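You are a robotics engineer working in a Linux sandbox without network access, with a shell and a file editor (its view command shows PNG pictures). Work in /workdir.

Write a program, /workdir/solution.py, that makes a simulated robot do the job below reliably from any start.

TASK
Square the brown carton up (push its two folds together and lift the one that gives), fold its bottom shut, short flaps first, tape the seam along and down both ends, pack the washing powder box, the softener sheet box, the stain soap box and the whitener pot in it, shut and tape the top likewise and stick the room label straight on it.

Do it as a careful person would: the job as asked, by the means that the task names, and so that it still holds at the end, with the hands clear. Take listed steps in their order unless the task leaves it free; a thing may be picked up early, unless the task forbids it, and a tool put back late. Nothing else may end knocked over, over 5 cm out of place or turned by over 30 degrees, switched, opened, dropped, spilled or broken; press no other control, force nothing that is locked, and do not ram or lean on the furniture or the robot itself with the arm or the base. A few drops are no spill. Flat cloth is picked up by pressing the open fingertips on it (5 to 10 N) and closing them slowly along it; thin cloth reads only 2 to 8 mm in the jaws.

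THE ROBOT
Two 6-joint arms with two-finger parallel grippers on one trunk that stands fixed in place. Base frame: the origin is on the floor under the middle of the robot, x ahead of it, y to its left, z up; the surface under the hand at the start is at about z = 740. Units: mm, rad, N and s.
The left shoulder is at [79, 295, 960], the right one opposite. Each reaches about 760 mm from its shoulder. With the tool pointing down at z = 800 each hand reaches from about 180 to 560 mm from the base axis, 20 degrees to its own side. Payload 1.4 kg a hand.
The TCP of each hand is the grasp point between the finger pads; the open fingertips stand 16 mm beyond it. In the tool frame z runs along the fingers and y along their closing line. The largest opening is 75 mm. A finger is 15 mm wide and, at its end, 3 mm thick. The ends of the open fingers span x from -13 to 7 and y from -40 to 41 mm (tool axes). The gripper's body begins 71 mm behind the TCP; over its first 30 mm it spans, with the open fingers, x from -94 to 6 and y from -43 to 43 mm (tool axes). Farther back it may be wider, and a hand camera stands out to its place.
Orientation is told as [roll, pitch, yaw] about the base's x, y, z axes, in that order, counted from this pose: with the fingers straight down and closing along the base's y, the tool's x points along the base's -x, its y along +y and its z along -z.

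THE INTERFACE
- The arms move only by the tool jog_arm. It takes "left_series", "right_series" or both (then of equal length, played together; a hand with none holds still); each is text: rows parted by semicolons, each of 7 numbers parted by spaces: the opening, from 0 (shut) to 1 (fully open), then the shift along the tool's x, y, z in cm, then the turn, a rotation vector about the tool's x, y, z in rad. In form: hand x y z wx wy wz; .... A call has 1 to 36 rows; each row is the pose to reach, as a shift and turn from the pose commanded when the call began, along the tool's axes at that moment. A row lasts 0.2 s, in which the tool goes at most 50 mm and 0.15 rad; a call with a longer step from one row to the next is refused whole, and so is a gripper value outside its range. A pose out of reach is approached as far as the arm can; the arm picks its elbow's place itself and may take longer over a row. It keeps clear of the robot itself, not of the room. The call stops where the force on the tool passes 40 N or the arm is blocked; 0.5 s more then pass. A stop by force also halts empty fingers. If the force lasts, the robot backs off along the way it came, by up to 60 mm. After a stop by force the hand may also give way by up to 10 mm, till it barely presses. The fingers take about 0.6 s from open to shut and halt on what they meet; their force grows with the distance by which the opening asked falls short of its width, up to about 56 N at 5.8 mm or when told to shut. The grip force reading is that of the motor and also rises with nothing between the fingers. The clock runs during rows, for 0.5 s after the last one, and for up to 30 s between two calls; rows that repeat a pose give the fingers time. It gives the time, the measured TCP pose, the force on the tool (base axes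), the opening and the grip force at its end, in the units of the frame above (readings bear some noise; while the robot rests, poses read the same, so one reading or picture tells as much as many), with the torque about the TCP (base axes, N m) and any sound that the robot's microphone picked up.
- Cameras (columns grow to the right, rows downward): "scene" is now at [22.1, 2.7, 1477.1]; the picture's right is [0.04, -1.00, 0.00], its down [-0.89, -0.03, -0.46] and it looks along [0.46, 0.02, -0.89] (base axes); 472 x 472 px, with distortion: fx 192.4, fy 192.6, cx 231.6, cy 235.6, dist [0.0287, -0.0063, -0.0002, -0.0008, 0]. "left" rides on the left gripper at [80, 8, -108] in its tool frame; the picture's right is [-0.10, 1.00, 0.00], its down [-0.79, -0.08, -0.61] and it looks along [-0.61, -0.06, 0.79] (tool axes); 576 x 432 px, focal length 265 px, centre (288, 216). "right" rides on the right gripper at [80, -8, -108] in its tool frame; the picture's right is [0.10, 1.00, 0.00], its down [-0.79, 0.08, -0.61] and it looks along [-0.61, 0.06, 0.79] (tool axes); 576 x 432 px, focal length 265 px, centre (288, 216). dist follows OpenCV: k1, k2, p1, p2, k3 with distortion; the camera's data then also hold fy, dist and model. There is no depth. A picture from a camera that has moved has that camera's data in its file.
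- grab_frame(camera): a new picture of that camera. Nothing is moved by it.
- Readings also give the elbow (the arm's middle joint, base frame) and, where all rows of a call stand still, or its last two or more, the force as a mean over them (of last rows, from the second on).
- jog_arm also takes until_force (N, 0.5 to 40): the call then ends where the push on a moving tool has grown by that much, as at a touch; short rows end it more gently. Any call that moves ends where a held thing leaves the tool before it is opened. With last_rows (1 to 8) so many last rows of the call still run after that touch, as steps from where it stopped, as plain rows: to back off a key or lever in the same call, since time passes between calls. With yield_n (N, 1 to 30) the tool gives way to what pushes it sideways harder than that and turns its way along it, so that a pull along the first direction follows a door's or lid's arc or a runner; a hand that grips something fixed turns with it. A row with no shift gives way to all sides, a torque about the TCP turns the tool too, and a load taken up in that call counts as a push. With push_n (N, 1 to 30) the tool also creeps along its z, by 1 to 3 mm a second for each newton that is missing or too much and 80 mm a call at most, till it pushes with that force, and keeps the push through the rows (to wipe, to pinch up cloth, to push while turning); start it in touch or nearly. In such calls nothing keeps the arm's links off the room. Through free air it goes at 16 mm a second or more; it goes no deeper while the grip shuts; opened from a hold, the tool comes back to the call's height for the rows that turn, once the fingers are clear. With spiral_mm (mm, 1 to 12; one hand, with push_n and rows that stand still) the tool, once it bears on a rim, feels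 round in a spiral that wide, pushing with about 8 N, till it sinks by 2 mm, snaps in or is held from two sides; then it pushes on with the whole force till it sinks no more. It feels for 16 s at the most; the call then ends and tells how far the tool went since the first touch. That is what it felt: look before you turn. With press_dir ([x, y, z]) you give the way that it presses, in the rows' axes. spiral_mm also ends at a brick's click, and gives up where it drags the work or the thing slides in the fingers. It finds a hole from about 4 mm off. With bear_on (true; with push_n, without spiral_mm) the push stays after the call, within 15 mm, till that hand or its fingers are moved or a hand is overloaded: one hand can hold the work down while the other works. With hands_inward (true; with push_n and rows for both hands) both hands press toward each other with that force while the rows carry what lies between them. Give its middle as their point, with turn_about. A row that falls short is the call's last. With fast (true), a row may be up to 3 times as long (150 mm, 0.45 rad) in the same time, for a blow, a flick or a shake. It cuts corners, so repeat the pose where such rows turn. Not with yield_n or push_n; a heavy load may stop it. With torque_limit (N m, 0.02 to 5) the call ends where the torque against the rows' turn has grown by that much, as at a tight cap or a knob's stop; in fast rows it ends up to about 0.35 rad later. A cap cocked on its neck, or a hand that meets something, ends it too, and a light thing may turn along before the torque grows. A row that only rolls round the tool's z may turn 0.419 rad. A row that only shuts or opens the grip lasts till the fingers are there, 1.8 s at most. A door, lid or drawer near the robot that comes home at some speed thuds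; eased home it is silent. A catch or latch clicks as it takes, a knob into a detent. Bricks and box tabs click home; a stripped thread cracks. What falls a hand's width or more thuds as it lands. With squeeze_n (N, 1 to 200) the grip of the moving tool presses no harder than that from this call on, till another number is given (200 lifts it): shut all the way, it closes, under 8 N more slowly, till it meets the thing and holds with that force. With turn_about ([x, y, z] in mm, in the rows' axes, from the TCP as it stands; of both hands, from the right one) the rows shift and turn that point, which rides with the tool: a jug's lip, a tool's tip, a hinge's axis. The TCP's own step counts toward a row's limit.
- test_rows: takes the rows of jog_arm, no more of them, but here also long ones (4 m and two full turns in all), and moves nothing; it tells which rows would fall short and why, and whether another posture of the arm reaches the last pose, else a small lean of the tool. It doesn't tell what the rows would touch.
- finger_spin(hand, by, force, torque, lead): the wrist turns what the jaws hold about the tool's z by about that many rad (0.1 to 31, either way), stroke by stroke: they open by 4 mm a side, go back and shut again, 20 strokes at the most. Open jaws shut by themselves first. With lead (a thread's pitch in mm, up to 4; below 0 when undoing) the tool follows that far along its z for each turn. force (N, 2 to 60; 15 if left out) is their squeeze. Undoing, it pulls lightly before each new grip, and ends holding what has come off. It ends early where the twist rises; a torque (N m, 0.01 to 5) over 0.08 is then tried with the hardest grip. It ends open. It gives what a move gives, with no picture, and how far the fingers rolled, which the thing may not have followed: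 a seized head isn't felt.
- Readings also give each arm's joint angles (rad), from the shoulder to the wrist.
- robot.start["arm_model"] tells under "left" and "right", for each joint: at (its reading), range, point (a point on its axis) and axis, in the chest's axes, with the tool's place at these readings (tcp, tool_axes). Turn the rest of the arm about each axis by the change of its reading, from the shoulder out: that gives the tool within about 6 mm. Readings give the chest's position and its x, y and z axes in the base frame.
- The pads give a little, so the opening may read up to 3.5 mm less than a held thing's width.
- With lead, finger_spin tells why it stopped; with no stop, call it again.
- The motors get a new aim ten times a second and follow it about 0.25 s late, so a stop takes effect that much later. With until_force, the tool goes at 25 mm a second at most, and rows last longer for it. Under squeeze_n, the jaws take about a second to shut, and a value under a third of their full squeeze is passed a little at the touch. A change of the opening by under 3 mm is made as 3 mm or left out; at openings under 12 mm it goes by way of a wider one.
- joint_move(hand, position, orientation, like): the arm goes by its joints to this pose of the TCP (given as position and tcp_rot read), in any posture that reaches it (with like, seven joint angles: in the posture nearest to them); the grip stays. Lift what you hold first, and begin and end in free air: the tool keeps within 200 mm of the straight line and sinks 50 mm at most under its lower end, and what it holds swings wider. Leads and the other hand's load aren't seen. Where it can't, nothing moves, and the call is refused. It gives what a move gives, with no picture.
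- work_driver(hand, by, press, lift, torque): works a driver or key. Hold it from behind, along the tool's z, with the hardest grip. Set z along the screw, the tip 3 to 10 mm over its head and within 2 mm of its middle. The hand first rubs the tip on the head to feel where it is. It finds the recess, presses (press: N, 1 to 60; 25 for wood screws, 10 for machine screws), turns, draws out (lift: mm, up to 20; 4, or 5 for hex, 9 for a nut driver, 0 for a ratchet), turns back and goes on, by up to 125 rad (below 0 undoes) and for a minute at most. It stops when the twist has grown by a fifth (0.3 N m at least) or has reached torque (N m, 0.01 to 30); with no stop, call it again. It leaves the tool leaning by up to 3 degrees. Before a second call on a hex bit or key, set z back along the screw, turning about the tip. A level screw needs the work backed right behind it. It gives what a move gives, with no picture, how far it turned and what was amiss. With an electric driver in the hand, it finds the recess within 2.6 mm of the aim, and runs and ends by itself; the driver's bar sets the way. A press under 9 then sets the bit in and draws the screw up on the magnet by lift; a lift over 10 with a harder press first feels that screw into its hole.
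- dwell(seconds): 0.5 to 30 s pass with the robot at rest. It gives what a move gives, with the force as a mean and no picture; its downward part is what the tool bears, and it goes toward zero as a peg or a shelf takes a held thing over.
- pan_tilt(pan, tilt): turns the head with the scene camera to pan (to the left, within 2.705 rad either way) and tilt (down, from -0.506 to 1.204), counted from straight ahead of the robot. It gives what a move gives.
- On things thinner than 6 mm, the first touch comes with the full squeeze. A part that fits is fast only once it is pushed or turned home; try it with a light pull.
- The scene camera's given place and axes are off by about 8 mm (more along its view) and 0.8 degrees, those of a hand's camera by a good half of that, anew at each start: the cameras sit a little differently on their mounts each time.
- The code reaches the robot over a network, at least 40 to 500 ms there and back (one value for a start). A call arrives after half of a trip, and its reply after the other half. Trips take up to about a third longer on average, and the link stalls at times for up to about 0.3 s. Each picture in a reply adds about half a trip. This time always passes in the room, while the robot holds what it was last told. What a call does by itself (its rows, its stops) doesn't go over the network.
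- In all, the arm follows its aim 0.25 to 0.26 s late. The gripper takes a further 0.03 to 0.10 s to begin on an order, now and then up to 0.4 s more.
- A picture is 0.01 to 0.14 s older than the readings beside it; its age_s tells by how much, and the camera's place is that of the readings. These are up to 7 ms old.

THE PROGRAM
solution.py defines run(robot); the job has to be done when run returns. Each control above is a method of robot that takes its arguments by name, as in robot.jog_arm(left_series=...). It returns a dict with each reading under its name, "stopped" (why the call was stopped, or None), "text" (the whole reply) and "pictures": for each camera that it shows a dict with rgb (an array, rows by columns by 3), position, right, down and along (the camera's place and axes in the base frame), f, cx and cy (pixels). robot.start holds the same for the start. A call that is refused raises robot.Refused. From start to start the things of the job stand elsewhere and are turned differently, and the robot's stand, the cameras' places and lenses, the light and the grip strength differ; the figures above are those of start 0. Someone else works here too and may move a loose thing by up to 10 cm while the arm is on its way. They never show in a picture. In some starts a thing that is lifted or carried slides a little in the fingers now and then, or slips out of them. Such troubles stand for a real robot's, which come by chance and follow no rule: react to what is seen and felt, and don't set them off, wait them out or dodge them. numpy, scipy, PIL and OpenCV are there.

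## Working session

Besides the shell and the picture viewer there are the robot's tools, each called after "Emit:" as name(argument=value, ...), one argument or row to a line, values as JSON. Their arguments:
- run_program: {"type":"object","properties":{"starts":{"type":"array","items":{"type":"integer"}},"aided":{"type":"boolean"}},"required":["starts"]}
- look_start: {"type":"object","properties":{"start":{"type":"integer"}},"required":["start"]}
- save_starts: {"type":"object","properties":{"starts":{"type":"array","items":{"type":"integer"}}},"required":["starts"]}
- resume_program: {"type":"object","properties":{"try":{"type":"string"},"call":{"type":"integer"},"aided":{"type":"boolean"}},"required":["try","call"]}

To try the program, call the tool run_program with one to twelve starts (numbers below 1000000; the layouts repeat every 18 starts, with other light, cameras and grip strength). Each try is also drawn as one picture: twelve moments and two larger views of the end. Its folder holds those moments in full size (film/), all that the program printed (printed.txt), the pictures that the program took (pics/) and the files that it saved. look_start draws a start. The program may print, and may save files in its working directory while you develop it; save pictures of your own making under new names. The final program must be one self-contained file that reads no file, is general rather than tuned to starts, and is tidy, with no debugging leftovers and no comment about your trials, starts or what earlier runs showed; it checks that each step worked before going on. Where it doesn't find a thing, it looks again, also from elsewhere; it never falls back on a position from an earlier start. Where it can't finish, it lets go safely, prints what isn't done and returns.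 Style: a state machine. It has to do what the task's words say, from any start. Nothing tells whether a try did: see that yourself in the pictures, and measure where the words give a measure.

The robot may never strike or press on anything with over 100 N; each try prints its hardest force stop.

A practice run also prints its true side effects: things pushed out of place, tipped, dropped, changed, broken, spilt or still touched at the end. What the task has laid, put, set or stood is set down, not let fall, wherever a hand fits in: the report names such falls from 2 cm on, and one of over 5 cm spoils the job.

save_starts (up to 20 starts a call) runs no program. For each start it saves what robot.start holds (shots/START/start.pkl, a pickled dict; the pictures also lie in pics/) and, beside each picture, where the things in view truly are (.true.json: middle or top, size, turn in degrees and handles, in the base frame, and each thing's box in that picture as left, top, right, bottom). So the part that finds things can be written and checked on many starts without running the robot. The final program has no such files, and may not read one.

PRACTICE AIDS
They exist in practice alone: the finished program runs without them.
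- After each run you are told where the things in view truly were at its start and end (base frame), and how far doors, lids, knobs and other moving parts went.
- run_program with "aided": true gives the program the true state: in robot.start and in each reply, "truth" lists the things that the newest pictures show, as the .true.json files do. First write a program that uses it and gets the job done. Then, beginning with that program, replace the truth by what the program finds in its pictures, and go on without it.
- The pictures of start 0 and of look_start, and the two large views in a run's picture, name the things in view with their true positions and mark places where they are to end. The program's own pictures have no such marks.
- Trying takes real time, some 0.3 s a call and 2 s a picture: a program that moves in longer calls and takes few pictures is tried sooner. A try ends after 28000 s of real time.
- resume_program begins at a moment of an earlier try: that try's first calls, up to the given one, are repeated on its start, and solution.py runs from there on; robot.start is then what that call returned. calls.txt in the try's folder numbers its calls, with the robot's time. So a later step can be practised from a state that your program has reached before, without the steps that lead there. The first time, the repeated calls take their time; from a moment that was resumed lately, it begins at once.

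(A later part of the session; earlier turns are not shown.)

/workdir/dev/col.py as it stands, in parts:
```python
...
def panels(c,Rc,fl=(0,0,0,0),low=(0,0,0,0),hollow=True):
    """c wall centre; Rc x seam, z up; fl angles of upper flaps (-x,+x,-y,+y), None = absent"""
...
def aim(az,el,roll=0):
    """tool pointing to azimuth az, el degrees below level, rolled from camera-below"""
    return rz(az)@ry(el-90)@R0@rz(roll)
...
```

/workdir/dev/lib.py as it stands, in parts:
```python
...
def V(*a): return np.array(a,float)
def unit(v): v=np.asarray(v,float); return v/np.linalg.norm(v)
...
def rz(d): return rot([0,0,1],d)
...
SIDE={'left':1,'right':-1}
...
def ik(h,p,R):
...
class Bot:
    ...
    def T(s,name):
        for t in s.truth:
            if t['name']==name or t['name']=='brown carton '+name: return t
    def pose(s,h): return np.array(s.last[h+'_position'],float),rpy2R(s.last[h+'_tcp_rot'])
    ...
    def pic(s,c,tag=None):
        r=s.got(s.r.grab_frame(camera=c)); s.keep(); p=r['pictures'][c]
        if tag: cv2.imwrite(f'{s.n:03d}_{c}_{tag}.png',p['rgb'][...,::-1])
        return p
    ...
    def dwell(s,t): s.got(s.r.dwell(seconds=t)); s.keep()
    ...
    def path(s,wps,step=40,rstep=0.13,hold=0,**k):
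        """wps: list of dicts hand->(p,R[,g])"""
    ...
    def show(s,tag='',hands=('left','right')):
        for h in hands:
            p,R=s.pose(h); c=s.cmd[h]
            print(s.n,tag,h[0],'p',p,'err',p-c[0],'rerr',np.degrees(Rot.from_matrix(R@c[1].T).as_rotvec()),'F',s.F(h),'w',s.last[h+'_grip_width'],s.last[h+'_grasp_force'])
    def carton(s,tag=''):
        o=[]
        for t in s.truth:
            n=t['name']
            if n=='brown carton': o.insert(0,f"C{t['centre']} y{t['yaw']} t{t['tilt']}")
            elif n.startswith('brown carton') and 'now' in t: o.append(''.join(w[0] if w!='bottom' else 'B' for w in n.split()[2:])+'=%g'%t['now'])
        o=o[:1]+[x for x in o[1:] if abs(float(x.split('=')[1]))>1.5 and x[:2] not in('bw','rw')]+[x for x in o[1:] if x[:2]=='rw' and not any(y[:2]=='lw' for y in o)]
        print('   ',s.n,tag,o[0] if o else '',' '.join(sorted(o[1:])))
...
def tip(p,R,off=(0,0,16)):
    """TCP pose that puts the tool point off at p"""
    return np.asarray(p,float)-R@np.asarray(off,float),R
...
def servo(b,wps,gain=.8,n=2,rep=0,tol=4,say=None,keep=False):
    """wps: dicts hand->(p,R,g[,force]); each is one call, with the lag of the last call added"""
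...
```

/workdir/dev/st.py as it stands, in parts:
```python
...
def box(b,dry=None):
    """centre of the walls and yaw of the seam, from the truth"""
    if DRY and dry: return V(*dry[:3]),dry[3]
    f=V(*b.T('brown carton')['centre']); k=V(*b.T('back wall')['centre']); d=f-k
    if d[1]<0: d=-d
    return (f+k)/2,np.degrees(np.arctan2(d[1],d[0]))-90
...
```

View /workdir/runs/049_start0/film.png

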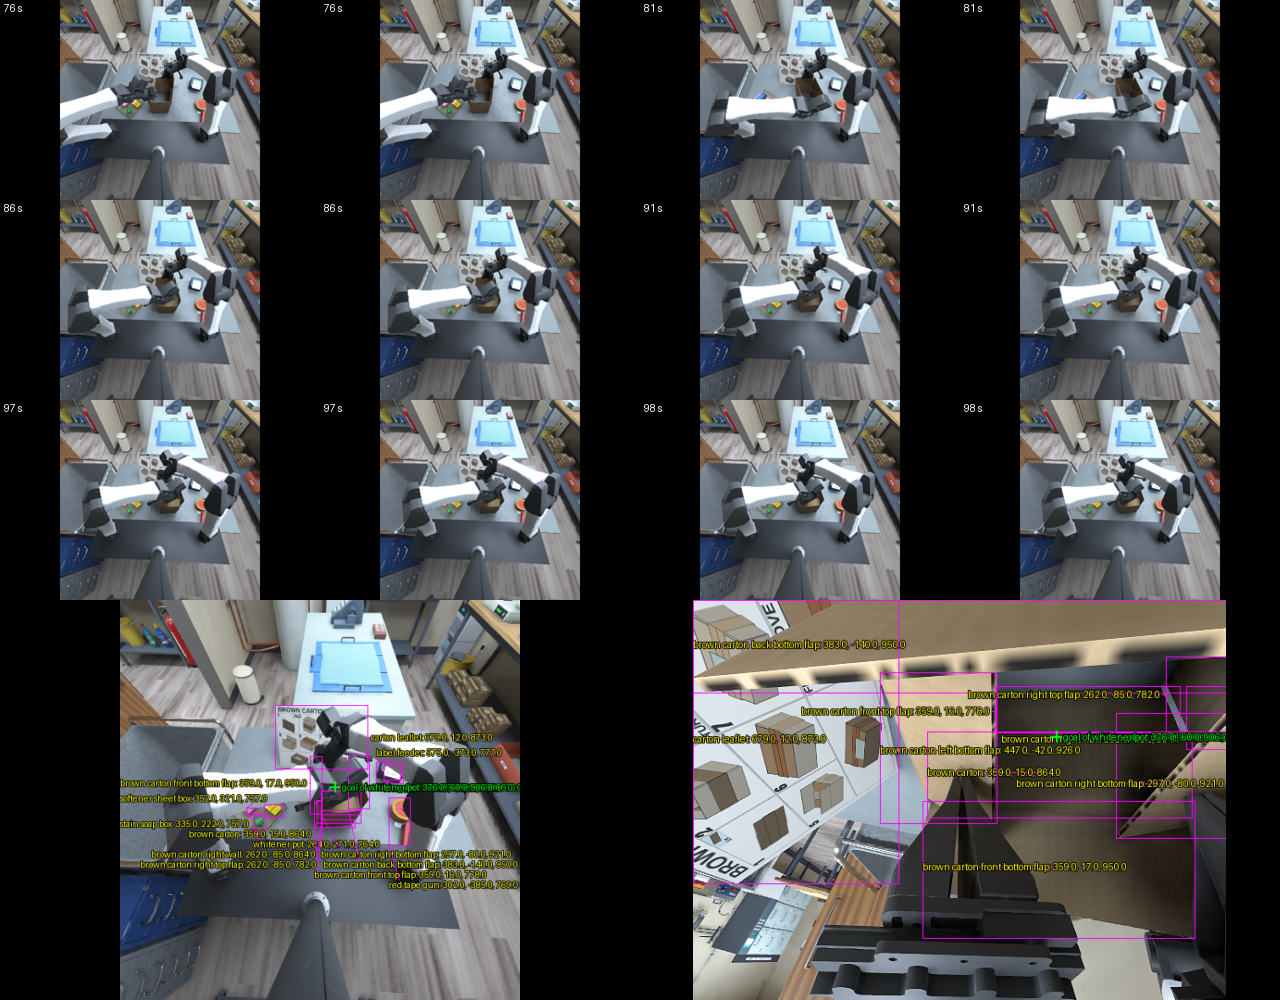

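```bash
cd /workdir
cat > solution.py <<'E'
import sys; sys.path.insert(0,'/workdir/dev')
from col import *
def run(robot):
    b=Bot(robot,res=(48,53)); Z=V(0,0,1)
    c,psi=box(b,(361,-63,863,5)); Rc=rz(psi); print(c,psi); b.carton()
    b.obs=panels(c,Rc,(120,0,0,0))
    p,R=b.pose('right'); b.path([dict(right=(p-R[:,2]*30+45*Z,R),n=3)])
    def S(h,x,z,f=4,lat=0):
        s=SIDE[h]; d=unit(V(s*z,0,-x)) if x>0 else V(s,0,0); t=np.clip(x/50,0,1)
        R=aim(-40,45+15*t,30) if s>0 else aim(75-10*t,48+12*t,-20)
        return (*tip(c+Rc@V(s*(x-108),lat,48+z),rz(psi)@R),.02,Rc@d*f)
    b.path([dict(right=S("right",-28,98)[:3]),dict(right=S('right',-28,58)[:3])]); b.carton(); b.obs=()
    say=lambda E:(print(*E,end=''),b.carton())
    b.servo([dict(right=S('right',*a)) for a in ((-15,58,0),(0,58,1),(15,56,2),(30,52,4),(40,43))],say=say)
    b.path([dict(left=S('left',45,30)[:3]),dict(left=S('left',20,110)[:3]),dict(left=(*tip(c+Rc@V(0,103,200),aim(-75,18,0)),.02))]); b.carton()
    b.servo([dict(right=S('right',*a)) for a in ((48,32),(51,15),(52,0),(50,-13),(47,-22))],rep=2,say=say,keep=True)
    b.show()
    b.path([dict(right=S('right',50,20)[:3]),dict(right=S('right',50,110)[:3])],hold=1); b.carton()
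    c,psi=box(b,(361,-63,863,5)); Rc=rz(psi); print(c,psi); b.obs=panels(c,Rc,(90,90,0,0))
    def G(h,x,z,f=5):
        s=SIDE[h]; d=unit(V(0,-s*z,-x)) if x>0 else V(0,-s,0); t=np.clip(x/50,0,1)
        return (*tip(c+Rc@V(0,s*(73-x),48+z),aim(-s*75+psi/2,18+12*t,0)),.02,Rc@d*f)
    b.path([{h:G(h,-30,130)[:3] for h in SIDE},{h:G(h,-28,58)[:3] for h in SIDE}]); b.carton(); b.obs=()
    b.servo([{h:G(h,*a) for h in SIDE} for a in ((-15,58,0),(0,58,1),(15,54,3),(28,46,5),(38,36),(44,24),(46,12),(46,3),(46,0))],rep=1,say=say)
    b.show(); b.pic('scene')
    b.path([{h:G(h,40,40)[:3] for h in SIDE},{h:G(h,-30,90)[:3] for h in SIDE}],hold=1); b.carton(); b.pic('scene')
E
python dev/dry.py
```

```text
[361. -63. 863.] 5
  line [7] r ik 0.25 obs 10@0/3 room 223
  line [12] r ik 0.28 obs 8@4/5 room 223
[0. 0. 0.][-6.   0.1 -2.2][-13.   -1.2  -6.8][-26.1  -5.2 -15.9][-24.7  -6.8 -17.4][-21.9  -7.7 -17.9][-16.7  -8.1 -17.5][-10.4  -7.7 -15.5][ -3.8  -6.7 -12.5][ 1.2 -5.8 -9.7][ 1.2 -5.8 -9.7][ 1.2 -5.8 -9.7][361. -63. 863.] 5
[ 0. -0. -0.] [-0.  0.  0.][-0.7 -2.   2. ] [-1.7  2.1  1. ][-3.6 -4.9  1.3] [-5.8  5.4 -0.2][-8.4 -4.5 -6.7] [-10.9   6.1  -6. ][-10.6   0.2 -15.1] [-11.9   2.6 -11.3][-12.6   5.7 -22.4] [-12.6  -1.5 -15.9][-14.2  11.  -28. ] [-12.8  -5.4 -19.3][-15.   14.7 -31.4] [-12.4  -8.2 -21.1][-15.2  15.9 -32.3] [-12.1  -9.1 -21.5][-15.2  15.9 -32.3] [-12.1  -9.1 -21.5]dry ok, 34 s
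```

Emit:
resume_program(
  try="048_start0",
  call=53,
  aided=true,
)

```text
start 0: the program crashed; ended at 94 s after 0 calls; force stops 0; side effects: kit carton right bottom is still touched; picture: runs/050_start0/film.png
truly, at the start (base frame, mm): brown carton middle [308.0, -19.0, 742.0], turned -90.0 degrees; washing powder box middle [401.0, 391.0, 760.0], turned 145.0 degrees; brown carton inside top [266.0, -19.0, 818.0], turned -90.0 degrees; softener sheet box middle [352.0, 321.0, 757.0], turned 145.0 degrees; stain soap box middle [335.0, 222.0, 757.0], turned 145.0 degrees; whitener pot middle [264.0, 271.0, 764.0], turned 145.0 degrees; room label middle [550.0, -365.0, 815.0], turned -108.0 degrees; brown carton left bottom flap middle [226.0, 17.0, 748.0], turned to 0.0 degrees (shut 90.0, open 0.0); brown carton left wall middle [308.0, 16.0, 748.0], turned to 2.0 degrees (shut 90.0, open 0.0); brown carton front bottom flap middle [222.0, -18.0, 742.0], turned to 0.0 degrees (shut 90.0, open 0.0); brown carton left top flap middle [391.0, 16.0, 748.0], turned to 0.0 degrees (shut 90.0, open 0.0); brown carton front top flap middle [395.0, -19.0, 742.0], turned to 0.0 degrees (shut 90.0, open 0.0); brown carton back bottom flap middle [221.0, -168.0, 751.0], turned to 0.0 degrees (shut 90.0, open 0.0); brown carton back wall middle [307.0, -169.0, 751.0], turned to 178.0 degrees (shut 90.0, open 0.0); goods tray middle [350.0, 319.0, 746.0], turned 145.0 degrees; brown carton back top flap middle [394.0, -169.0, 751.0], turned to 0.0 degrees (shut 90.0, open 0.0)
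truly, at the end (base frame, mm): brown carton middle [359.0, 14.0, 864.0], turned -175.0 degrees; washing powder box middle [401.0, 391.0, 760.0], turned 145.0 degrees; stain soap box middle [335.0, 222.0, 757.0], turned 145.0 degrees; whitener pot middle [264.0, 271.0, 764.0], turned 145.0 degrees; room label middle [550.0, -365.0, 815.0], turned -108.0 degrees; brown carton right bottom flap middle [281.0, -71.0, 885.0], turned to 127.1 degrees (shut 90.0, open 0.0); brown carton left bottom flap middle [472.0, -54.0, 946.0], turned to 1.5 degrees (shut 90.0, open 0.0); brown carton right wall middle [250.0, -72.0, 864.0], turned to 87.0 degrees (shut 90.0, open 0.0); brown carton front bottom flap middle [359.0, 15.0, 950.0], turned to -1.4 degrees (shut 90.0, open 0.0); brown carton left wall middle [473.0, -54.0, 864.0], turned to 87.0 degrees (shut 90.0, open 0.0); brown carton right top flap middle [251.0, -72.0, 782.0], turned to 1.1 degrees (shut 90.0, open 0.0); brown carton back wall middle [364.0, -140.0, 864.0], turned to 93.0 degrees (shut 90.0, open 0.0); brown carton back bottom flap middle [364.0, -140.0, 950.0], turned to -1.4 degrees (shut 90.0, open 0.0); brown carton left top flap middle [473.0, -54.0, 782.0], turned to 0.0 degrees (shut 90.0, open 0.0); carton leaflet middle [679.0, 12.0, 873.0], turned -93.0 degrees; red tape gun middle [302.0, -385.0, 769.0], turned -17.0 degrees
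truly, parts that move: brown carton left bottom flap turns from 90 (shut) to 0 (open) degrees: 0 at the start, 0 to 1.5 on the way, 1.5 at the end; brown carton left wall turns from 90 (shut) to 0 (open) degrees: 2 at the start, 2 to 87.4 on the way, 87 at the end; brown carton front bottom flap turns from 90 (shut) to 0 (open) degrees: 0 at the start, -1.5 to 0 on the way, -1.4 at the end; brown carton left top flap turns from 90 (shut) to 0 (open) degrees: 0 at the start, 0 to 0 on the way, 0 at the end; brown carton front top flap turns from 90 (shut) to 0 (open) degrees: 0 at the start, 0 to 0 on the way, 0 at the end; brown carton back bottom flap turns from 90 (shut) to 0 (open) degrees: 0 at the start, -4.1 to 0 on the way, -1.4 at the end; brown carton back wall turns from 90 (shut) to 0 (open) degrees: 178 at the start, 93 to 178 on the way, 93 at the end; brown carton back top flap turns from 90 (shut) to 0 (open) degrees: 0 at the start, 0 to 0 on the way, 0 at the end
Traceback (most recent call last):
  File "solution.py", line 5, in run
    c,psi=box(b,(361,-63,863,5)); Rc=rz(psi); print(c,psi); b.carton()
          ~~~^^^^^^^^^^^^^^^^^^^
  File "/workdir/dev/st.py", line 117, in box
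    f=V(*b.T('brown carton')['centre']); k=V(*b.T('back wall')['centre']); d=f-k
                                              ~~~~~~~~~~~~~~~~^^^^^^^^^^
TypeError: 'NoneType' object is not subscriptable
```

```bash
cd /workdir && python - <<'E'
s=open('dev/st.py').read()
s=s.replace("""    f=V(*b.T('brown carton')['centre']); k=V(*b.T('back wall')['centre']); d=f-k
    if d[1]<0: d=-d
    return (f+k)/2,np.degrees(np.arctan2(d[1],d[0]))-90""","""    if not (b.T('brown carton') and b.T('back wall')):
        if dry: print('no truth'); return V(*dry[:3]),dry[3]
    f=V(*b.T('brown carton')['centre']); k=V(*b.T('back wall')['centre']); d=f-k
    if d[1]<0: d=-d
    return (f+k)/2,np.degrees(np.arctan2(d[1],d[0]))-90""")
open('dev/st.py','w').write(s)
E
```

```text
(no output)
```

Emit:
resume_program(
  try="048_start0",
  call=53,
  aided=true,
)

```text
start 0: the program crashed; ended at 123 s after 23 calls; force stops 1, the hardest at 42 N; side effects: kit carton back bottom is still touched; kit carton front bottom is still touched; picture: runs/051_start0/film.png
truly, at the start (base frame, mm): brown carton middle [308.0, -19.0, 742.0], turned -90.0 degrees; washing powder box middle [401.0, 391.0, 760.0], turned 145.0 degrees; brown carton inside top [266.0, -19.0, 818.0], turned -90.0 degrees; softener sheet box middle [352.0, 321.0, 757.0], turned 145.0 degrees; stain soap box middle [335.0, 222.0, 757.0], turned 145.0 degrees; whitener pot middle [264.0, 271.0, 764.0], turned 145.0 degrees; room label middle [550.0, -365.0, 815.0], turned -108.0 degrees; brown carton left bottom flap middle [226.0, 17.0, 748.0], turned to 0.0 degrees (shut 90.0, open 0.0); brown carton left wall middle [308.0, 16.0, 748.0], turned to 2.0 degrees (shut 90.0, open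 0.0); brown carton front bottom flap middle [222.0, -18.0, 742.0], turned to 0.0 degrees (shut 90.0, open 0.0); brown carton left top flap middle [391.0, 16.0, 748.0], turned to 0.0 degrees (shut 90.0, open 0.0); brown carton front top flap middle [395.0, -19.0, 742.0], turned to 0.0 degrees (shut 90.0, open 0.0); brown carton back bottom flap middle [221.0, -168.0, 751.0], turned to 0.0 degrees (shut 90.0, open 0.0); brown carton back wall middle [307.0, -169.0, 751.0], turned to 178.0 degrees (shut 90.0, open 0.0); goods tray middle [350.0, 319.0, 746.0], turned 145.0 degrees; brown carton back top flap middle [394.0, -169.0, 751.0], turned to 0.0 degrees (shut 90.0, open 0.0)
truly, at the end (base frame, mm): brown carton middle [283.0, 0.0, 858.0], turned -151.0 degrees; washing powder box middle [401.0, 391.0, 760.0], turned 145.0 degrees; brown carton inside top [316.0, -59.0, 913.0], turned -151.0 degrees; whitener pot middle [264.0, 271.0, 764.0], turned 145.0 degrees; room label middle [550.0, -365.0, 815.0], turned -108.0 degrees; brown carton back bottom flap middle [352.0, -114.0, 971.0], turned to 2.0 degrees (shut 90.0, open 0.0); brown carton front bottom flap middle [276.0, 12.0, 943.0], turned to 3.8 degrees (shut 90.0, open 0.0); brown carton back wall middle [360.0, -129.0, 887.0], turned to 88.4 degrees (shut 90.0, open 0.0); brown carton right bottom flap middle [250.0, -91.0, 925.0], turned to 74.4 degrees (shut 90.0, open 0.0); brown carton right wall middle [224.0, -119.0, 872.0], turned to 91.6 degrees (shut 90.0, open 0.0); brown carton left bottom flap middle [396.0, -7.0, 949.0], turned to 28.8 degrees (shut 90.0, open 0.0); brown carton front top flap middle [295.0, -21.0, 775.0], turned to 12.3 degrees (shut 90.0, open 0.0); brown carton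 left wall middle [419.0, -10.0, 872.0], turned to 91.5 degrees (shut 90.0, open 0.0); brown carton back top flap middle [368.0, -143.0, 802.0], turned to 0.4 degrees (shut 90.0, open 0.0); brown carton right top flap middle [232.0, -133.0, 791.0], turned to 0.1 degrees (shut 90.0, open 0.0); brown carton left top flap middle [426.0, -24.0, 791.0], turned to 1.4 degrees (shut 90.0, open 0.0)
truly, parts that move: brown carton left bottom flap turns from 90 (shut) to 0 (open) degrees: 0 at the start, 0 to 57.6 on the way, 28.8 at the end; brown carton left wall turns from 90 (shut) to 0 (open) degrees: 2 at the start, 2 to 91.6 on the way, 91.5 at the end; brown carton front bottom flap turns from 90 (shut) to 0 (open) degrees: 0 at the start, -1.4 to 3.9 on the way, 3.8 at the end; brown carton left top flap turns from 90 (shut) to 0 (open) degrees: 0 at the start, 0 to 1.4 on the way, 1.4 at the end; brown carton front top flap turns from 90 (shut) to 0 (open) degrees: 0 at the start, -0.9 to 12.3 on the way, 12.3 at the end; brown carton back bottom flap turns from 90 (shut) to 0 (open) degrees: 0 at the start, -1.4 to 4.1 on the way, 2 at the end; brown carton back wall turns from 90 (shut) to 0 (open) degrees: 178 at the start, 88.4 to 178 on the way, 88.4 at the end; brown carton back top flap turns from 90 (shut) to 0 (open) degrees: 0 at the start, 0 to 0.4 on the way, 0.4 at the end
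6.8 rBf=127
[ -0.3  -1.4 -10.3]    56  C[359.0, 14.0, 864.0] y-175.0 t90 lBf=2 lw=86.8 rBf=127
[-0.3  0.  -0.8]    57  C[351.0, 15.0, 864.0] y-175.0 t90 lBf=2.8 lw=86.9 rBf=123.4
[-0.9  2.   0.5]    58  C[337.0, 17.0, 864.0] y-175.0 t90 lBf=4.4 lw=87.1 rBf=118.7
[ 0.7 -0.1  2.3]    59  C[337.0, 17.0, 864.0] y-175.0 t90 lBf=13.8 lw=87.1 rBf=118.7
[ 3.1 -0.8  8.2]    60  C[336.0, 17.0, 864.0] y-175.0 t90 lBf=20.1 lw=87.1 rBf=118.7
    61  C[336.0, 17.0, 864.0] y-175.0 t90 lBf=20.8 lw=87.1 rBf=118
[-9.6  1.1 -0.2]    62  C[288.0, 20.0, 864.0] y-177.0 t90 lBf=10.4 lw=87.4 rBf=97
[-6.6 -3.1  0.4]    63  C[283.0, 20.0, 864.0] y-178.0 t90 lBf=15.4 lw=87.4 rBf=95.5
[ 3.7 -1.7  5.6]    64  C[281.0, 22.0, 867.0] y-179.0 t90 ftf=2.1 lBf=13.9 lw=87.4 rBf=94.5
[18.5  1.1 15.7]    65  C[299.0, 22.0, 880.0] y-179.0 t90 ftf=2.3 lBf=28.7 lw=87.4 rBf=94.5
[15.2  2.1  9.7]    66  C[317.0, 22.0, 889.0] y-179.0 t91 ftf=2.5 lBf=53 lw=87.4 rBf=94.4
[13.2  2.1  6.2]    67  C[319.0, 21.0, 890.0] y-179.0 t91 ftf=2.3 lBf=57.4 lw=87.4 rBf=94.4
[11.9  2.5  5.6]    68  C[316.0, 20.0, 890.0] y-177.0 t91 ftf=2.1 lBf=57.6 lw=87.4 rBf=84.3
68  l p [ 356.3   54.9 1069.9] err [2.1 0.3 1. ] rerr [0.4 0.7 0.9] F [3.2 0.1 1.8] w 1.0 0.2
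68  r p [431.2 -66.1 909.4] err [39.3 10.7 39. ] rerr [  3.4 -11.   -1.2] F [-2.5 -1.6  7.2] w 0.7 0.0
    69  C[281.0, 19.0, 864.0] y-177.0 t90 lBf=28.8 lw=87.4 rBf=84.3
[282.5 -58.  864. ] 1.116010391407272
    70  C[281.0, 19.0, 864.0] y-177.0 t90 lBf=28.8 lw=87.4 rBf=84.3
[-2.6  2.3  0.2] [-0.2  0.4  2.5]    71  C[281.0, 19.0, 864.0] y-177.0 t90 lBf=28.8 lw=87.4 rBf=84.3
[ -2.4   6.1 -11.8] [ 5.  -2.9  1.5]    72  C[284.0, 20.0, 864.0] y-176.0 t90 bBf=4 fBf=1.8 lBf=28.8 lw=87.7 rBf=84.3
[ -6.3  21.4 -36.9] [ 12.4 -13.2  -3.5]    73  C[288.0, 12.0, 863.0] y-174.0 t82 bBf=4.1 fBf=1.8 lBf=28.8 lw=87.7 rBf=84.3
[-27.8  24.5 -45.9] [ 31.3 -16.5   7. ]    74  C[281.0, 8.0, 860.0] y-159.0 t77 bBf=3.7 fBf=2.2 ftf=3.5 lBf=28.8 lw=88.4 rBf=74.6
[-28.4  24.1 -36.2] [ 47.8 -27.8   8.2]    75  C[281.0, 2.0, 858.0] y-153.0 t79 bBf=2 fBf=3.9 ftf=10.2 lBf=28.8 lw=91.6 rBf=74.4
  # 76 ['stopped in row 2 (left hand): the force on the tool passed its limit at 42 N (the readings are from after the ']
76 STOP l p [250.8  14.5 915.4] err [0. 0. 0.] rerr [0. 0. 0.] F [0.1 1.8 0.7] w 1.0 0.1
76 STOP r p [ 338.7 -136.8  963. ] err [0. 0. 0.] rerr [0. 0. 0.] F [-2.4 -1.2  0.7] w 0.7 0.1
    76  C[283.0, 0.0, 858.0] y-151.0 t79 bBf=2 fBf=3.8 ftf=12.3 lBf=28.8 lw=91.5 rBf=74.4
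stopped
```

```bash
cd /workdir
cat > solution.py <<'E'
import sys; sys.path.insert(0,'/workdir/dev')
from col import *
def run(robot):
    b=Bot(robot,res=(49,56)); Z=V(0,0,1)
    c,psi=box(b,(371,-62,863,10)); Rc=rz(psi); print(c,psi); b.carton()
    def S(h,x,z,f=4,lat=0):
        s=SIDE[h]; d=unit(V(s*z,0,-x)) if x>0 else V(s,0,0); t=np.clip(x/50,0,1)
        R=aim(-40,45+15*t,30) if s>0 else aim(60,70,-20)
        return (*tip(c+Rc@V(s*(x-108),lat,48+z),rz(psi)@R),.02,Rc@d*f)
    say=lambda E:(print(*E,end=''),b.carton())
    b.dq={h:ik(h,*b.cmd[h])[0]-ik(h,*b.pose(h))[0] for h in SIDE}
    p,R=b.pose('left'); L=lambda k:(*tip(p+R[:,2]*16,rz(psi)@aim(-40,60-k,30-k)),.02)
    b.servo([dict(left=L(8)),dict(left=L(16))],say=say,keep=True); b.dq['right']*=.5
    b.servo([dict(right=S('right',*a)) for a in ((48,28),(51,15),(52,0),(50,-13),(47,-22))],rep=2,say=say,keep=True)
    b.show()
    b.path([dict(right=S('right',50,20)[:3]),dict(right=S('right',50,110)[:3]),dict(right=(*tip(c+Rc@V(0,-143,220),aim(75,18,0)),.02))],hold=1); b.carton()
    b.dq['left']*=.5
    b.servo([dict(left=S('left',*a)) for a in ((48,28),(51,15),(52,0),(50,-13),(47,-22))],rep=2,say=say,keep=True)
    b.path([dict(left=S('left',50,20)[:3]),dict(left=S('left',50,110)[:3]),dict(left=(*tip(c+Rc@V(0,103,200),aim(-75,18,0)),.02))],hold=1); b.carton()
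    b.pic('scene')
E
python dev/dry.py
```

```text
[371. -62. 863.] 10
[ 14.7   5.7 -15.2][ 13.8   7.  -14.1][-30.6  -9.3 -31.9][-26.5  -9.  -31.9][-20.5  -7.9 -30.6][-14.4  -6.5 -28.5][ -9.8  -5.2 -26.4][ -9.8  -5.2 -26.4][ -9.8  -5.2 -26.4][ 11.1  10.8 -19.6][  6.   11.1 -22.3][ -0.2  11.2 -24.4][ -5.2  10.7 -25.1][ -8.3  10.2 -25.1][ -8.3  10.2 -25.1][ -8.3  10.2 -25.1]dry ok, 23 s
```

Emit:
resume_program(
  try="049_start0",
  call=56,
  aided=true,
)

```text
start 0: the program ran to its end; ended at 121 s after 18 calls; force stops 0; side effects: none; picture: runs/052_start0/film.png
truly, at the start (base frame, mm): brown carton middle [308.0, -19.0, 742.0], turned -90.0 degrees; washing powder box middle [401.0, 391.0, 760.0], turned 145.0 degrees; brown carton inside top [266.0, -19.0, 818.0], turned -90.0 degrees; softener sheet box middle [352.0, 321.0, 757.0], turned 145.0 degrees; stain soap box middle [335.0, 222.0, 757.0], turned 145.0 degrees; whitener pot middle [264.0, 271.0, 764.0], turned 145.0 degrees; room label middle [550.0, -365.0, 815.0], turned -108.0 degrees; brown carton left bottom flap middle [226.0, 17.0, 748.0], turned to 0.0 degrees (shut 90.0, open 0.0); brown carton left wall middle [308.0, 16.0, 748.0], turned to 2.0 degrees (shut 90.0, open 0.0); brown carton front bottom flap middle [222.0, -18.0, 742.0], turned to 0.0 degrees (shut 90.0, open 0.0); brown carton left top flap middle [391.0, 16.0, 748.0], turned to 0.0 degrees (shut 90.0, open 0.0); brown carton front top flap middle [395.0, -19.0, 742.0], turned to 0.0 degrees (shut 90.0, open 0.0); brown carton back bottom flap middle [221.0, -168.0, 751.0], turned to 0.0 degrees (shut 90.0, open 0.0); brown carton back wall middle [307.0, -169.0, 751.0], turned to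 178.0 degrees (shut 90.0, open 0.0); goods tray middle [350.0, 319.0, 746.0], turned 145.0 degrees; brown carton back top flap middle [394.0, -169.0, 751.0], turned to 0.0 degrees (shut 90.0, open 0.0)
truly, at the end (base frame, mm): brown carton middle [359.0, 10.0, 864.0], turned -166.0 degrees; washing powder box middle [401.0, 391.0, 760.0], turned 145.0 degrees; brown carton inside top [377.0, -65.0, 906.0], turned -166.0 degrees; softener sheet box middle [352.0, 321.0, 757.0], turned 145.0 degrees; stain soap box middle [335.0, 222.0, 757.0], turned 145.0 degrees; whitener pot middle [264.0, 271.0, 764.0], turned 145.0 degrees; room label middle [550.0, -365.0, 815.0], turned -108.0 degrees; brown carton front bottom flap middle [359.0, 11.0, 950.0], turned to -1.4 degrees (shut 90.0, open 0.0); brown carton back bottom flap middle [389.0, -142.0, 950.0], turned to -1.4 degrees (shut 90.0, open 0.0); brown carton left bottom flap middle [452.0, -45.0, 930.0], turned to 55.1 degrees (shut 90.0, open 0.0); brown carton right bottom flap middle [303.0, -84.0, 905.0], turned to 95.6 degrees (shut 90.0, open 0.0); brown carton back wall middle [389.0, -141.0, 864.0], turned to 92.6 degrees (shut 90.0, open 0.0); brown carton left wall middle [483.0, -40.0, 864.0], turned to 87.4 degrees (shut 90.0, open 0.0); brown carton right wall middle [265.0, -92.0, 864.0], turned to 87.4 degrees (shut 90.0, open 0.0); brown carton front top flap middle [359.0, 10.0, 778.0], turned to 0.3 degrees (shut 90.0, open 0.0); brown carton left top flap middle [483.0, -40.0, 782.0], turned to 0.0 degrees (shut 90.0, open 0.0)
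truly, parts that move: brown carton left bottom flap turns from 90 (shut) to 0 (open) degrees: 0 at the start, 0 to 106.1 on the way, 55.1 at the end; brown carton left wall turns from 90 (shut) to 0 (open) degrees: 2 at the start, 2 to 87.4 on the way, 87.4 at the end; brown carton front bottom flap turns from 90 (shut) to 0 (open) degrees: 0 at the start, -4.4 to 0 on the way, -1.4 at the end; brown carton left top flap turns from 90 (shut) to 0 (open) degrees: 0 at the start, 0 to 0 on the way, 0 at the end; brown carton front top flap turns from 90 (shut) to 0 (open) degrees: 0 at the start, 0 to 0.3 on the way, 0.3 at the end; brown carton back bottom flap turns from 90 (shut) to 0 (open) degrees: 0 at the start, -8.5 to 0 on the way, -1.4 at the end; brown carton back wall turns from 90 (shut) to 0 (open) degrees: 178 at the start, 92.6 to 178 on the way, 92.6 at the end; brown carton back top flap turns from 90 (shut) to 0 (open) degrees: 0 at the start, 0 to 0 on the way, 0 at the end
no truth
[371. -62. 863.] 10
    56  C[359.0, 16.0, 864.0] y-167.0 t90 bBf=-8.5 fBf=-4.4 lBf=49.9 lw=83.3 rBf=62.5
[ 7.4  2.9 -8.2]    57  C[359.0, 16.0, 864.0] y-167.0 t90 bBf=-4.4 fBf=-1.8 lBf=60.8 lw=86.2 rBf=72.4
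[ 6.6  2.8 -7.5]    58  C[359.0, 17.0, 864.0] y-167.0 t90 bBf=-4.4 fBf=-1.8 lBf=61 lw=86.2 rBf=72.4
[ -3.9   2.8 -10.8]    59  C[358.0, 16.0, 864.0] y-167.0 t90 bBf=-2.7 fBf=-2 lBf=69.1 lw=86.6 rBf=72.4
[ -4.3   0.4 -13.1]    60  C[358.0, 15.0, 864.0] y-168.0 t90 lBf=85.1 lw=87.4 rBf=71.8
[-3.1  0.3  0.2]    61  C[358.0, 15.0, 864.0] y-168.0 t90 lBf=86.3 lw=87.4 rBf=71.7
[-3.6 -0.   6. ]    62  C[359.0, 15.0, 864.0] y-168.0 t90 lBf=92.7 lw=87.4 rBf=70.9
[-2.5 -0.4  7.6]    63  C[362.0, 15.0, 864.0] y-168.0 t90 lBf=99.8 lw=87.4 rBf=68.9
[ 0.3 -0.1  1.7]    64  C[363.0, 15.0, 864.0] y-168.0 t90 lBf=106.1 lw=87.3 rBf=67.8
64  l p [313.6 -49.8 944.7] err [ 3.7 -5.9  4.7] rerr [-0.6 -0.6 -0.1] F [ 2.7 -5.7  3.7] w 1.0 0.1
64  r p [429.5 -56.6 905.7] err [-4.   7.1 20.9] rerr [ 1.9 -0.7  1.8] F [-1.5  0.3  6.7] w 1.0 0.1
    65  C[365.0, 15.0, 864.0] y-168.0 t90 lBf=55.2 lw=86.8 rBf=66.8
[11.1  0.8  0.1]    66  C[368.0, 8.0, 864.0] y-165.0 t90 lBf=55.2 lw=86.2 rBf=59.2
[0.7 0.3 6.7]    67  C[368.0, 8.0, 864.0] y-165.0 t90 bBf=-1.8 lBf=55.2 lw=86.2 rBf=61.5
[-2.1 -0.8 12. ]    68  C[368.0, 7.0, 864.0] y-166.0 t90 bBf=-1.9 lBf=55.2 lw=86.8 rBf=71.3
[-1.2 -1.2  2.6]    69  C[366.0, 7.0, 864.0] y-166.0 t90 lBf=55.2 lw=87.3 rBf=104.6
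[-3.5 -1.9 -2.5]    70  C[366.0, 7.0, 864.0] y-166.0 t90 lBf=55.2 lw=87.3 rBf=128.5
[-3.2 -1.9 -3.3]    71  C[366.0, 8.0, 864.0] y-165.0 t90 lBf=55.2 lw=86.7 rBf=129.2
[-1.4 -1.1 -4.9]    72  C[366.0, 8.0, 864.0] y-165.0 t90 lBf=55.2 lw=86.7 rBf=129.2
    73  C[359.0, 10.0, 864.0] y-166.0 t90 lBf=55.1 lw=87.4 rBf=95.6
```

```bash
cd /workdir
cat > solution.py <<'E'
import sys; sys.path.insert(0,'/workdir/dev')
from col import *
def run(robot):
    b=Bot(robot,res=(52,73)); Z=V(0,0,1)
    c,psi=box(b,(374,-66,863,13)); Rc=rz(psi); print(c,psi); b.carton()
    def S(h,x,z,f=4,lat=0):
        s=SIDE[h]; d=unit(V(s*z,0,-x)) if x>0 else V(s,0,0); t=np.clip(x/50,0,1)
        R=aim(-40,45+15*t,30) if s>0 else aim(55,75,-20)
        return (*tip(c+Rc@V(s*(x-108),lat,48+z),rz(psi)@R),.02,Rc@d*f)
    say=lambda E:(print(*E,end=''),b.carton())
    b.path([dict(right=S('right',48,120)[:3]),dict(right=S('right',48,50)[:3])])
    b.servo([dict(right=S('right',*a)) for a in ((48,30,2),(51,15),(52,0),(49,-16),(44,-30),(40,-36))],rep=2,say=say)
    b.dwell(5); b.carton()
    b.path([dict(right=S('right',50,0)[:3]),dict(right=S('right',50,110)[:3]),dict(right=(*tip(c+Rc@V(0,-143,220),aim(75,18,0)),.02))],hold=1); b.carton()
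    c,psi=box(b,(374,-66,863,13)); Rc=rz(psi); print(c,psi); b.obs=panels(c,Rc,(90,90,0,0))
    def G(h,x,z,f=5):
        s=SIDE[h]; d=unit(V(0,-s*z,-x)) if x>0 else V(0,-s,0); t=np.clip(x/50,0,1)
        return (*tip(c+Rc@V(0,s*(73-x),48+z),aim(-s*75+psi/2,18+12*t,0)),.02,Rc@d*f)
    b.path([{h:G(h,-30,130)[:3] for h in SIDE},{h:G(h,-28,58)[:3] for h in SIDE}]); b.carton(); b.obs=()
    b.servo([{h:G(h,*a) for h in SIDE} for a in ((-15,58,0),(0,58,1),(15,54,3),(28,46,5),(38,36),(44,24),(46,12),(46,3),(46,0))],rep=1,say=say)
    b.show(); b.dwell(20); b.carton(); b.pic('scene')
    b.path([{h:G(h,40,40)[:3] for h in SIDE},{h:G(h,-30,90)[:3] for h in SIDE}],hold=1); b.carton(); b.pic('scene')
E
python dev/dry.py | grep -o 'line.*\|dry ok.*\|!!.*'
```

```text
!! reach right row 7 [ 430.9  -56.3 1046.5] [0.61, 0.84, 0.31, 1.77, 1.43, -0.91] -0.24reach
```

Emit:
resume_program(
  try="052_start0",
  call=73,
  aided=true,
)

```text
start 0: the program crashed; ended at 121 s after 0 calls; force stops 0; side effects: none; picture: runs/053_start0/film.png
truly, at the start (base frame, mm): brown carton middle [308.0, -19.0, 742.0], turned -90.0 degrees; washing powder box middle [401.0, 391.0, 760.0], turned 145.0 degrees; brown carton inside top [266.0, -19.0, 818.0], turned -90.0 degrees; softener sheet box middle [352.0, 321.0, 757.0], turned 145.0 degrees; stain soap box middle [335.0, 222.0, 757.0], turned 145.0 degrees; whitener pot middle [264.0, 271.0, 764.0], turned 145.0 degrees; room label middle [550.0, -365.0, 815.0], turned -108.0 degrees; brown carton left bottom flap middle [226.0, 17.0, 748.0], turned to 0.0 degrees (shut 90.0, open 0.0); brown carton left wall middle [308.0, 16.0, 748.0], turned to 2.0 degrees (shut 90.0, open 0.0); brown carton front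 bottom flap middle [222.0, -18.0, 742.0], turned to 0.0 degrees (shut 90.0, open 0.0); brown carton left top flap middle [391.0, 16.0, 748.0], turned to 0.0 degrees (shut 90.0, open 0.0); brown carton front top flap middle [395.0, -19.0, 742.0], turned to 0.0 degrees (shut 90.0, open 0.0); brown carton back bottom flap middle [221.0, -168.0, 751.0], turned to 0.0 degrees (shut 90.0, open 0.0); brown carton back wall middle [307.0, -169.0, 751.0], turned to 178.0 degrees (shut 90.0, open 0.0); goods tray middle [350.0, 319.0, 746.0], turned 145.0 degrees; brown carton back top flap middle [394.0, -169.0, 751.0], turned to 0.0 degrees (shut 90.0, open 0.0)
truly, at the end (base frame, mm): brown carton middle [359.0, 10.0, 864.0], turned -166.0 degrees; washing powder box middle [401.0, 391.0, 760.0], turned 145.0 degrees; brown carton inside top [377.0, -65.0, 906.0], turned -166.0 degrees; softener sheet box middle [352.0, 321.0, 757.0], turned 145.0 degrees; stain soap box middle [335.0, 222.0, 757.0], turned 145.0 degrees; whitener pot middle [264.0, 271.0, 764.0], turned 145.0 degrees; room label middle [550.0, -365.0, 815.0], turned -108.0 degrees; brown carton front bottom flap middle [359.0, 11.0, 950.0], turned to -1.4 degrees (shut 90.0, open 0.0); brown carton back bottom flap middle [389.0, -142.0, 950.0], turned to -1.4 degrees (shut 90.0, open 0.0); brown carton left bottom flap middle [452.0, -45.0, 930.0], turned to 55.1 degrees (shut 90.0, open 0.0); brown carton right bottom flap middle [303.0, -84.0, 905.0], turned to 95.6 degrees (shut 90.0, open 0.0); brown carton back wall middle [389.0, -141.0, 864.0], turned to 92.6 degrees (shut 90.0, open 0.0); brown carton left wall middle [483.0, -40.0, 864.0], turned to 87.4 degrees (shut 90.0, open 0.0); brown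 carton right wall middle [265.0, -92.0, 864.0], turned to 87.4 degrees (shut 90.0, open 0.0); brown carton front top flap middle [359.0, 10.0, 778.0], turned to 0.3 degrees (shut 90.0, open 0.0); brown carton left top flap middle [483.0, -40.0, 782.0], turned to 0.0 degrees (shut 90.0, open 0.0)
truly, parts that move: brown carton left bottom flap turns from 90 (shut) to 0 (open) degrees: 0 at the start, 0 to 106.1 on the way, 55.1 at the end; brown carton left wall turns from 90 (shut) to 0 (open) degrees: 2 at the start, 2 to 87.4 on the way, 87.4 at the end; brown carton front bottom flap turns from 90 (shut) to 0 (open) degrees: 0 at the start, -4.4 to 0 on the way, -1.4 at the end; brown carton left top flap turns from 90 (shut) to 0 (open) degrees: 0 at the start, 0 to 0 on the way, 0 at the end; brown carton front top flap turns from 90 (shut) to 0 (open) degrees: 0 at the start, -1.5 to 0.3 on the way, 0.3 at the end; brown carton back bottom flap turns from 90 (shut) to 0 (open) degrees: 0 at the start, -8.5 to 0 on the way, -1.4 at the end; brown carton back wall turns from 90 (shut) to 0 (open) degrees: 178 at the start, 92.6 to 178 on the way, 92.6 at the end; brown carton back top flap turns from 90 (shut) to 0 (open) degrees: 0 at the start, 0 to 0 on the way, 0 at the end
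[374.  -65.5 864. ] 11.236944259344767
    73  C[359.0, 10.0, 864.0] y-166.0 t90 lBf=55.1 rBf=95.6 rw=87.4
!! reach right row 7 [ 431.2  -57.6 1047.5] [0.6, 0.87, 0.26, 1.79, 1.43, -0.89] -0.26
reach
```

```bash
cd /workdir && sed -i 's/else aim(55,75,-20)/else aim(55,float(np.interp(z,[30,110],[75,55])),-20)/' solution.py && python dev/dry.py | grep -o 'line.*\|dry ok.*\|!!.*'
```

```text
dry ok, 52 s
```

Emit:
resume_program(
  try="052_start0",
  call=73,
  aided=true,
)

```text
start 0: the program crashed; ended at 150 s after 20 calls; force stops 1, the hardest at 42 N; side effects: kit carton is still touched; kit carton back bottom is still touched; kit carton front bottom is still touched; picture: runs/054_start0/film.png
truly, at the start (base frame, mm): brown carton middle [308.0, -19.0, 742.0], turned -90.0 degrees; washing powder box middle [401.0, 391.0, 760.0], turned 145.0 degrees; brown carton inside top [266.0, -19.0, 818.0], turned -90.0 degrees; softener sheet box middle [352.0, 321.0, 757.0], turned 145.0 degrees; stain soap box middle [335.0, 222.0, 757.0], turned 145.0 degrees; whitener pot middle [264.0, 271.0, 764.0], turned 145.0 degrees; room label middle [550.0, -365.0, 815.0], turned -108.0 degrees; brown carton left bottom flap middle [226.0, 17.0, 748.0], turned to 0.0 degrees (shut 90.0, open 0.0); brown carton left wall middle [308.0, 16.0, 748.0], turned to 2.0 degrees (shut 90.0, open 0.0); brown carton front bottom flap middle [222.0, -18.0, 742.0], turned to 0.0 degrees (shut 90.0, open 0.0); brown carton left top flap middle [391.0, 16.0, 748.0], turned to 0.0 degrees (shut 90.0, open 0.0); brown carton front top flap middle [395.0, -19.0, 742.0], turned to 0.0 degrees (shut 90.0, open 0.0); brown carton back bottom flap middle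 [221.0, -168.0, 751.0], turned to 0.0 degrees (shut 90.0, open 0.0); brown carton back wall middle [307.0, -169.0, 751.0], turned to 178.0 degrees (shut 90.0, open 0.0); goods tray middle [350.0, 319.0, 746.0], turned 145.0 degrees; brown carton back top flap middle [394.0, -169.0, 751.0], turned to 0.0 degrees (shut 90.0, open 0.0)
truly, at the end (base frame, mm): brown carton middle [369.0, -13.0, 861.0], turned -134.0 degrees; washing powder box middle [401.0, 391.0, 760.0], turned 145.0 degrees; brown carton inside top [420.0, -63.0, 913.0], turned -134.0 degrees; softener sheet box middle [352.0, 321.0, 757.0], turned 145.0 degrees; stain soap box middle [335.0, 222.0, 757.0], turned 145.0 degrees; whitener pot middle [264.0, 271.0, 764.0], turned 145.0 degrees; room label middle [550.0, -365.0, 815.0], turned -108.0 degrees; brown carton back bottom flap middle [466.0, -107.0, 966.0], turned to 9.8 degrees (shut 90.0, open 0.0); brown carton front bottom flap middle [365.0, -9.0, 947.0], turned to 8.2 degrees (shut 90.0, open 0.0); brown carton back wall middle [479.0, -119.0, 881.0], turned to 89.9 degrees (shut 90.0, open 0.0); brown carton right bottom flap middle [366.0, -115.0, 926.0], turned to 72.9 degrees (shut 90.0, open 0.0); brown carton left bottom flap middle [471.0, -8.0, 925.0], turned to 74.9 degrees (shut 90.0, open 0.0); brown carton front top flap middle [381.0, -25.0, 777.0], turned to 7.6 degrees (shut 90.0, open 0.0); brown carton right wall middle [346.0, -147.0, 871.0], turned to 90.1 degrees (shut 90.0, open 0.0); brown carton right top flap middle [354.0, -153.0, 790.0], turned to 1.1 degrees (shut 90.0, open 0.0); brown carton back top flap middle [486.0, -126.0, 796.0], turned to 1.2 degrees (shut 90.0, open 0.0)
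truly, parts that move: brown carton left bottom flap turns from 90 (shut) to 0 (open) degrees: 0 at the start, 0 to 126.9 on the way, 74.9 at the end; brown carton left wall turns from 90 (shut) to 0 (open) degrees: 2 at the start, 2 to 90.1 on the way, 90.1 at the end; brown carton front bottom flap turns from 90 (shut) to 0 (open) degrees: 0 at the start, -2.3 to 9.5 on the way, 8.2 at the end; brown carton left top flap turns from 90 (shut) to 0 (open) degrees: 0 at the start, 0 to 0 on the way, 0 at the end; brown carton front top flap turns from 90 (shut) to 0 (open) degrees: 0 at the start, -5.3 to 7.6 on the way, 7.6 at the end; brown carton back bottom flap turns from 90 (shut) to 0 (open) degrees: 0 at the start, -1.4 to 10.1 on the way, 9.8 at the end; brown carton back wall turns from 90 (shut) to 0 (open) degrees: 178 at the start, 89.9 to 178 on the way, 89.9 at the end; brown carton back top flap turns from 90 (shut) to 0 (open) degrees: 0 at the start, 0 to 1.2 on the way, 1.2 at the end
[374.  -65.5 864. ] 11.236944259344767
    73  C[359.0, 10.0, 864.0] y-166.0 t90 lBf=55.1 lw=87.4 rBf=95.6
[-6.5 -1.1 -5.2]    75  C[359.0, 10.0, 864.0] y-166.0 t90 lBf=64.8 lw=87.4 rBf=95.5
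[-3.9 -1.4  2.6]    76  C[360.0, 10.0, 864.0] y-166.0 t90 lBf=70.7 lw=86.9 rBf=71.9
[ 0.  -2.2 -1.6]    77  C[365.0, 11.0, 864.0] y-167.0 t90 lBf=88.1 lw=87.4 rBf=71.8
[7.  1.8 3.4]    78  C[374.0, 15.0, 864.0] y-167.0 t90 lBf=97.6 lw=87.4 rBf=71.8
[10.   5.6 16.2]    79  C[380.0, 19.0, 864.0] y-166.0 t90 lBf=98 lw=87.4 rBf=71.8
[ 7.5  8.5 19.4]    80  C[380.0, 23.0, 864.0] y-165.0 t90 ftf=3.3 lBf=100.3 lw=87.4 rBf=71.8
[10.9  7.  -7.3]    81  C[380.0, 23.0, 864.0] y-165.0 t90 fBf=-2.3 ftf=2.7 lBf=126.9 lw=87 rBf=71.8
[ 8.2  2.9 -8.1]    82  C[380.0, 22.0, 864.0] y-165.0 t90 ftf=2.2 lBf=126.2 lw=87 rBf=71.8
    83  C[380.0, 22.0, 864.0] y-165.0 t90 ftf=2.1 lBf=125.7 lw=87 rBf=71.8
    84  C[382.0, 21.0, 864.0] y-166.0 t90 lBf=95.9 lw=87.4 rBf=71.7
[398.  -54.5 864. ] 11.96512883774885
    85  C[382.0, 21.0, 864.0] y-166.0 t90 lBf=95.9 lw=87.4 rBf=71.7
[-3.5  1.7 -1.9] [ 1.2 -1.  -1.2]    86  C[382.0, 21.0, 864.0] y-166.0 t90 lBf=95.9 lw=87.4 rBf=71.7
[-3.6  5.2 -6.3] [ 0.4 -2.  -2.7]    87  C[382.0, 23.0, 864.0] y-166.0 t90 bBf=3.1 fBf=3.9 lBf=76 lw=88.2 rBf=71.8
[8.3 9.1 0.8] [ 14.2 -12.9   1. ]    88  C[386.0, 18.0, 864.0] y-167.0 t90 bBf=8.4 fBf=9.5 lBf=74.5 lw=89.7 rBf=72.1
[ -7.3  25.3 -33.6] [ 22.3 -23.1  -0.8]    89  C[386.0, 17.0, 864.0] y-166.0 t90 bBf=9.6 fBf=8.3 lBf=74.3 lw=90.1 rBf=72.2
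[-27.5  22.5 -38.9] [ 41.5 -19.4  19.4]    90  C[376.0, 3.0, 864.0] y-151.0 t84 bBf=9.7 ftf=-5.3 lBf=74.4 lw=90.1 rBf=72.4
[-44.5   4.5 -27.9] [ 54.5 -15.   33.1]    91  C[370.0, -12.0, 863.0] y-137.0 t81 bBf=9.8 fBf=8.7 lBf=74.5 lw=90.1 rBf=72.5
[-41.3   3.4 -17.7] [ 57.7 -16.3  36.9]    92  C[370.0, -14.0, 862.0] y-134.0 t82 bBf=10.1 fBf=8.6 ftf=4.6 lBf=74.7 lw=90.1 rBf=72.7
  # 93 ['stopped in row 2 (left hand): the force on the tool passed its limit at 42 N (the readings are from after the ']
93 STOP l p [342.1  -9.3 912.6] err [0. 0. 0.] rerr [0. 0. 0.] F [0.8 2.2 2.3] w 1.0 0.0
93 STOP r p [ 464.3 -113.   971.2] err [0. 0. 0.] rerr [0. 0. 0.] F [-0.2 -1.1  1.1] w 0.7 0.1
    93  C[369.0, -13.0, 861.0] y-134.0 t83 bBf=9.8 fBf=8.4 ftf=7.6 lBf=74.9 lw=90.1 rBf=72.9
stopped
```

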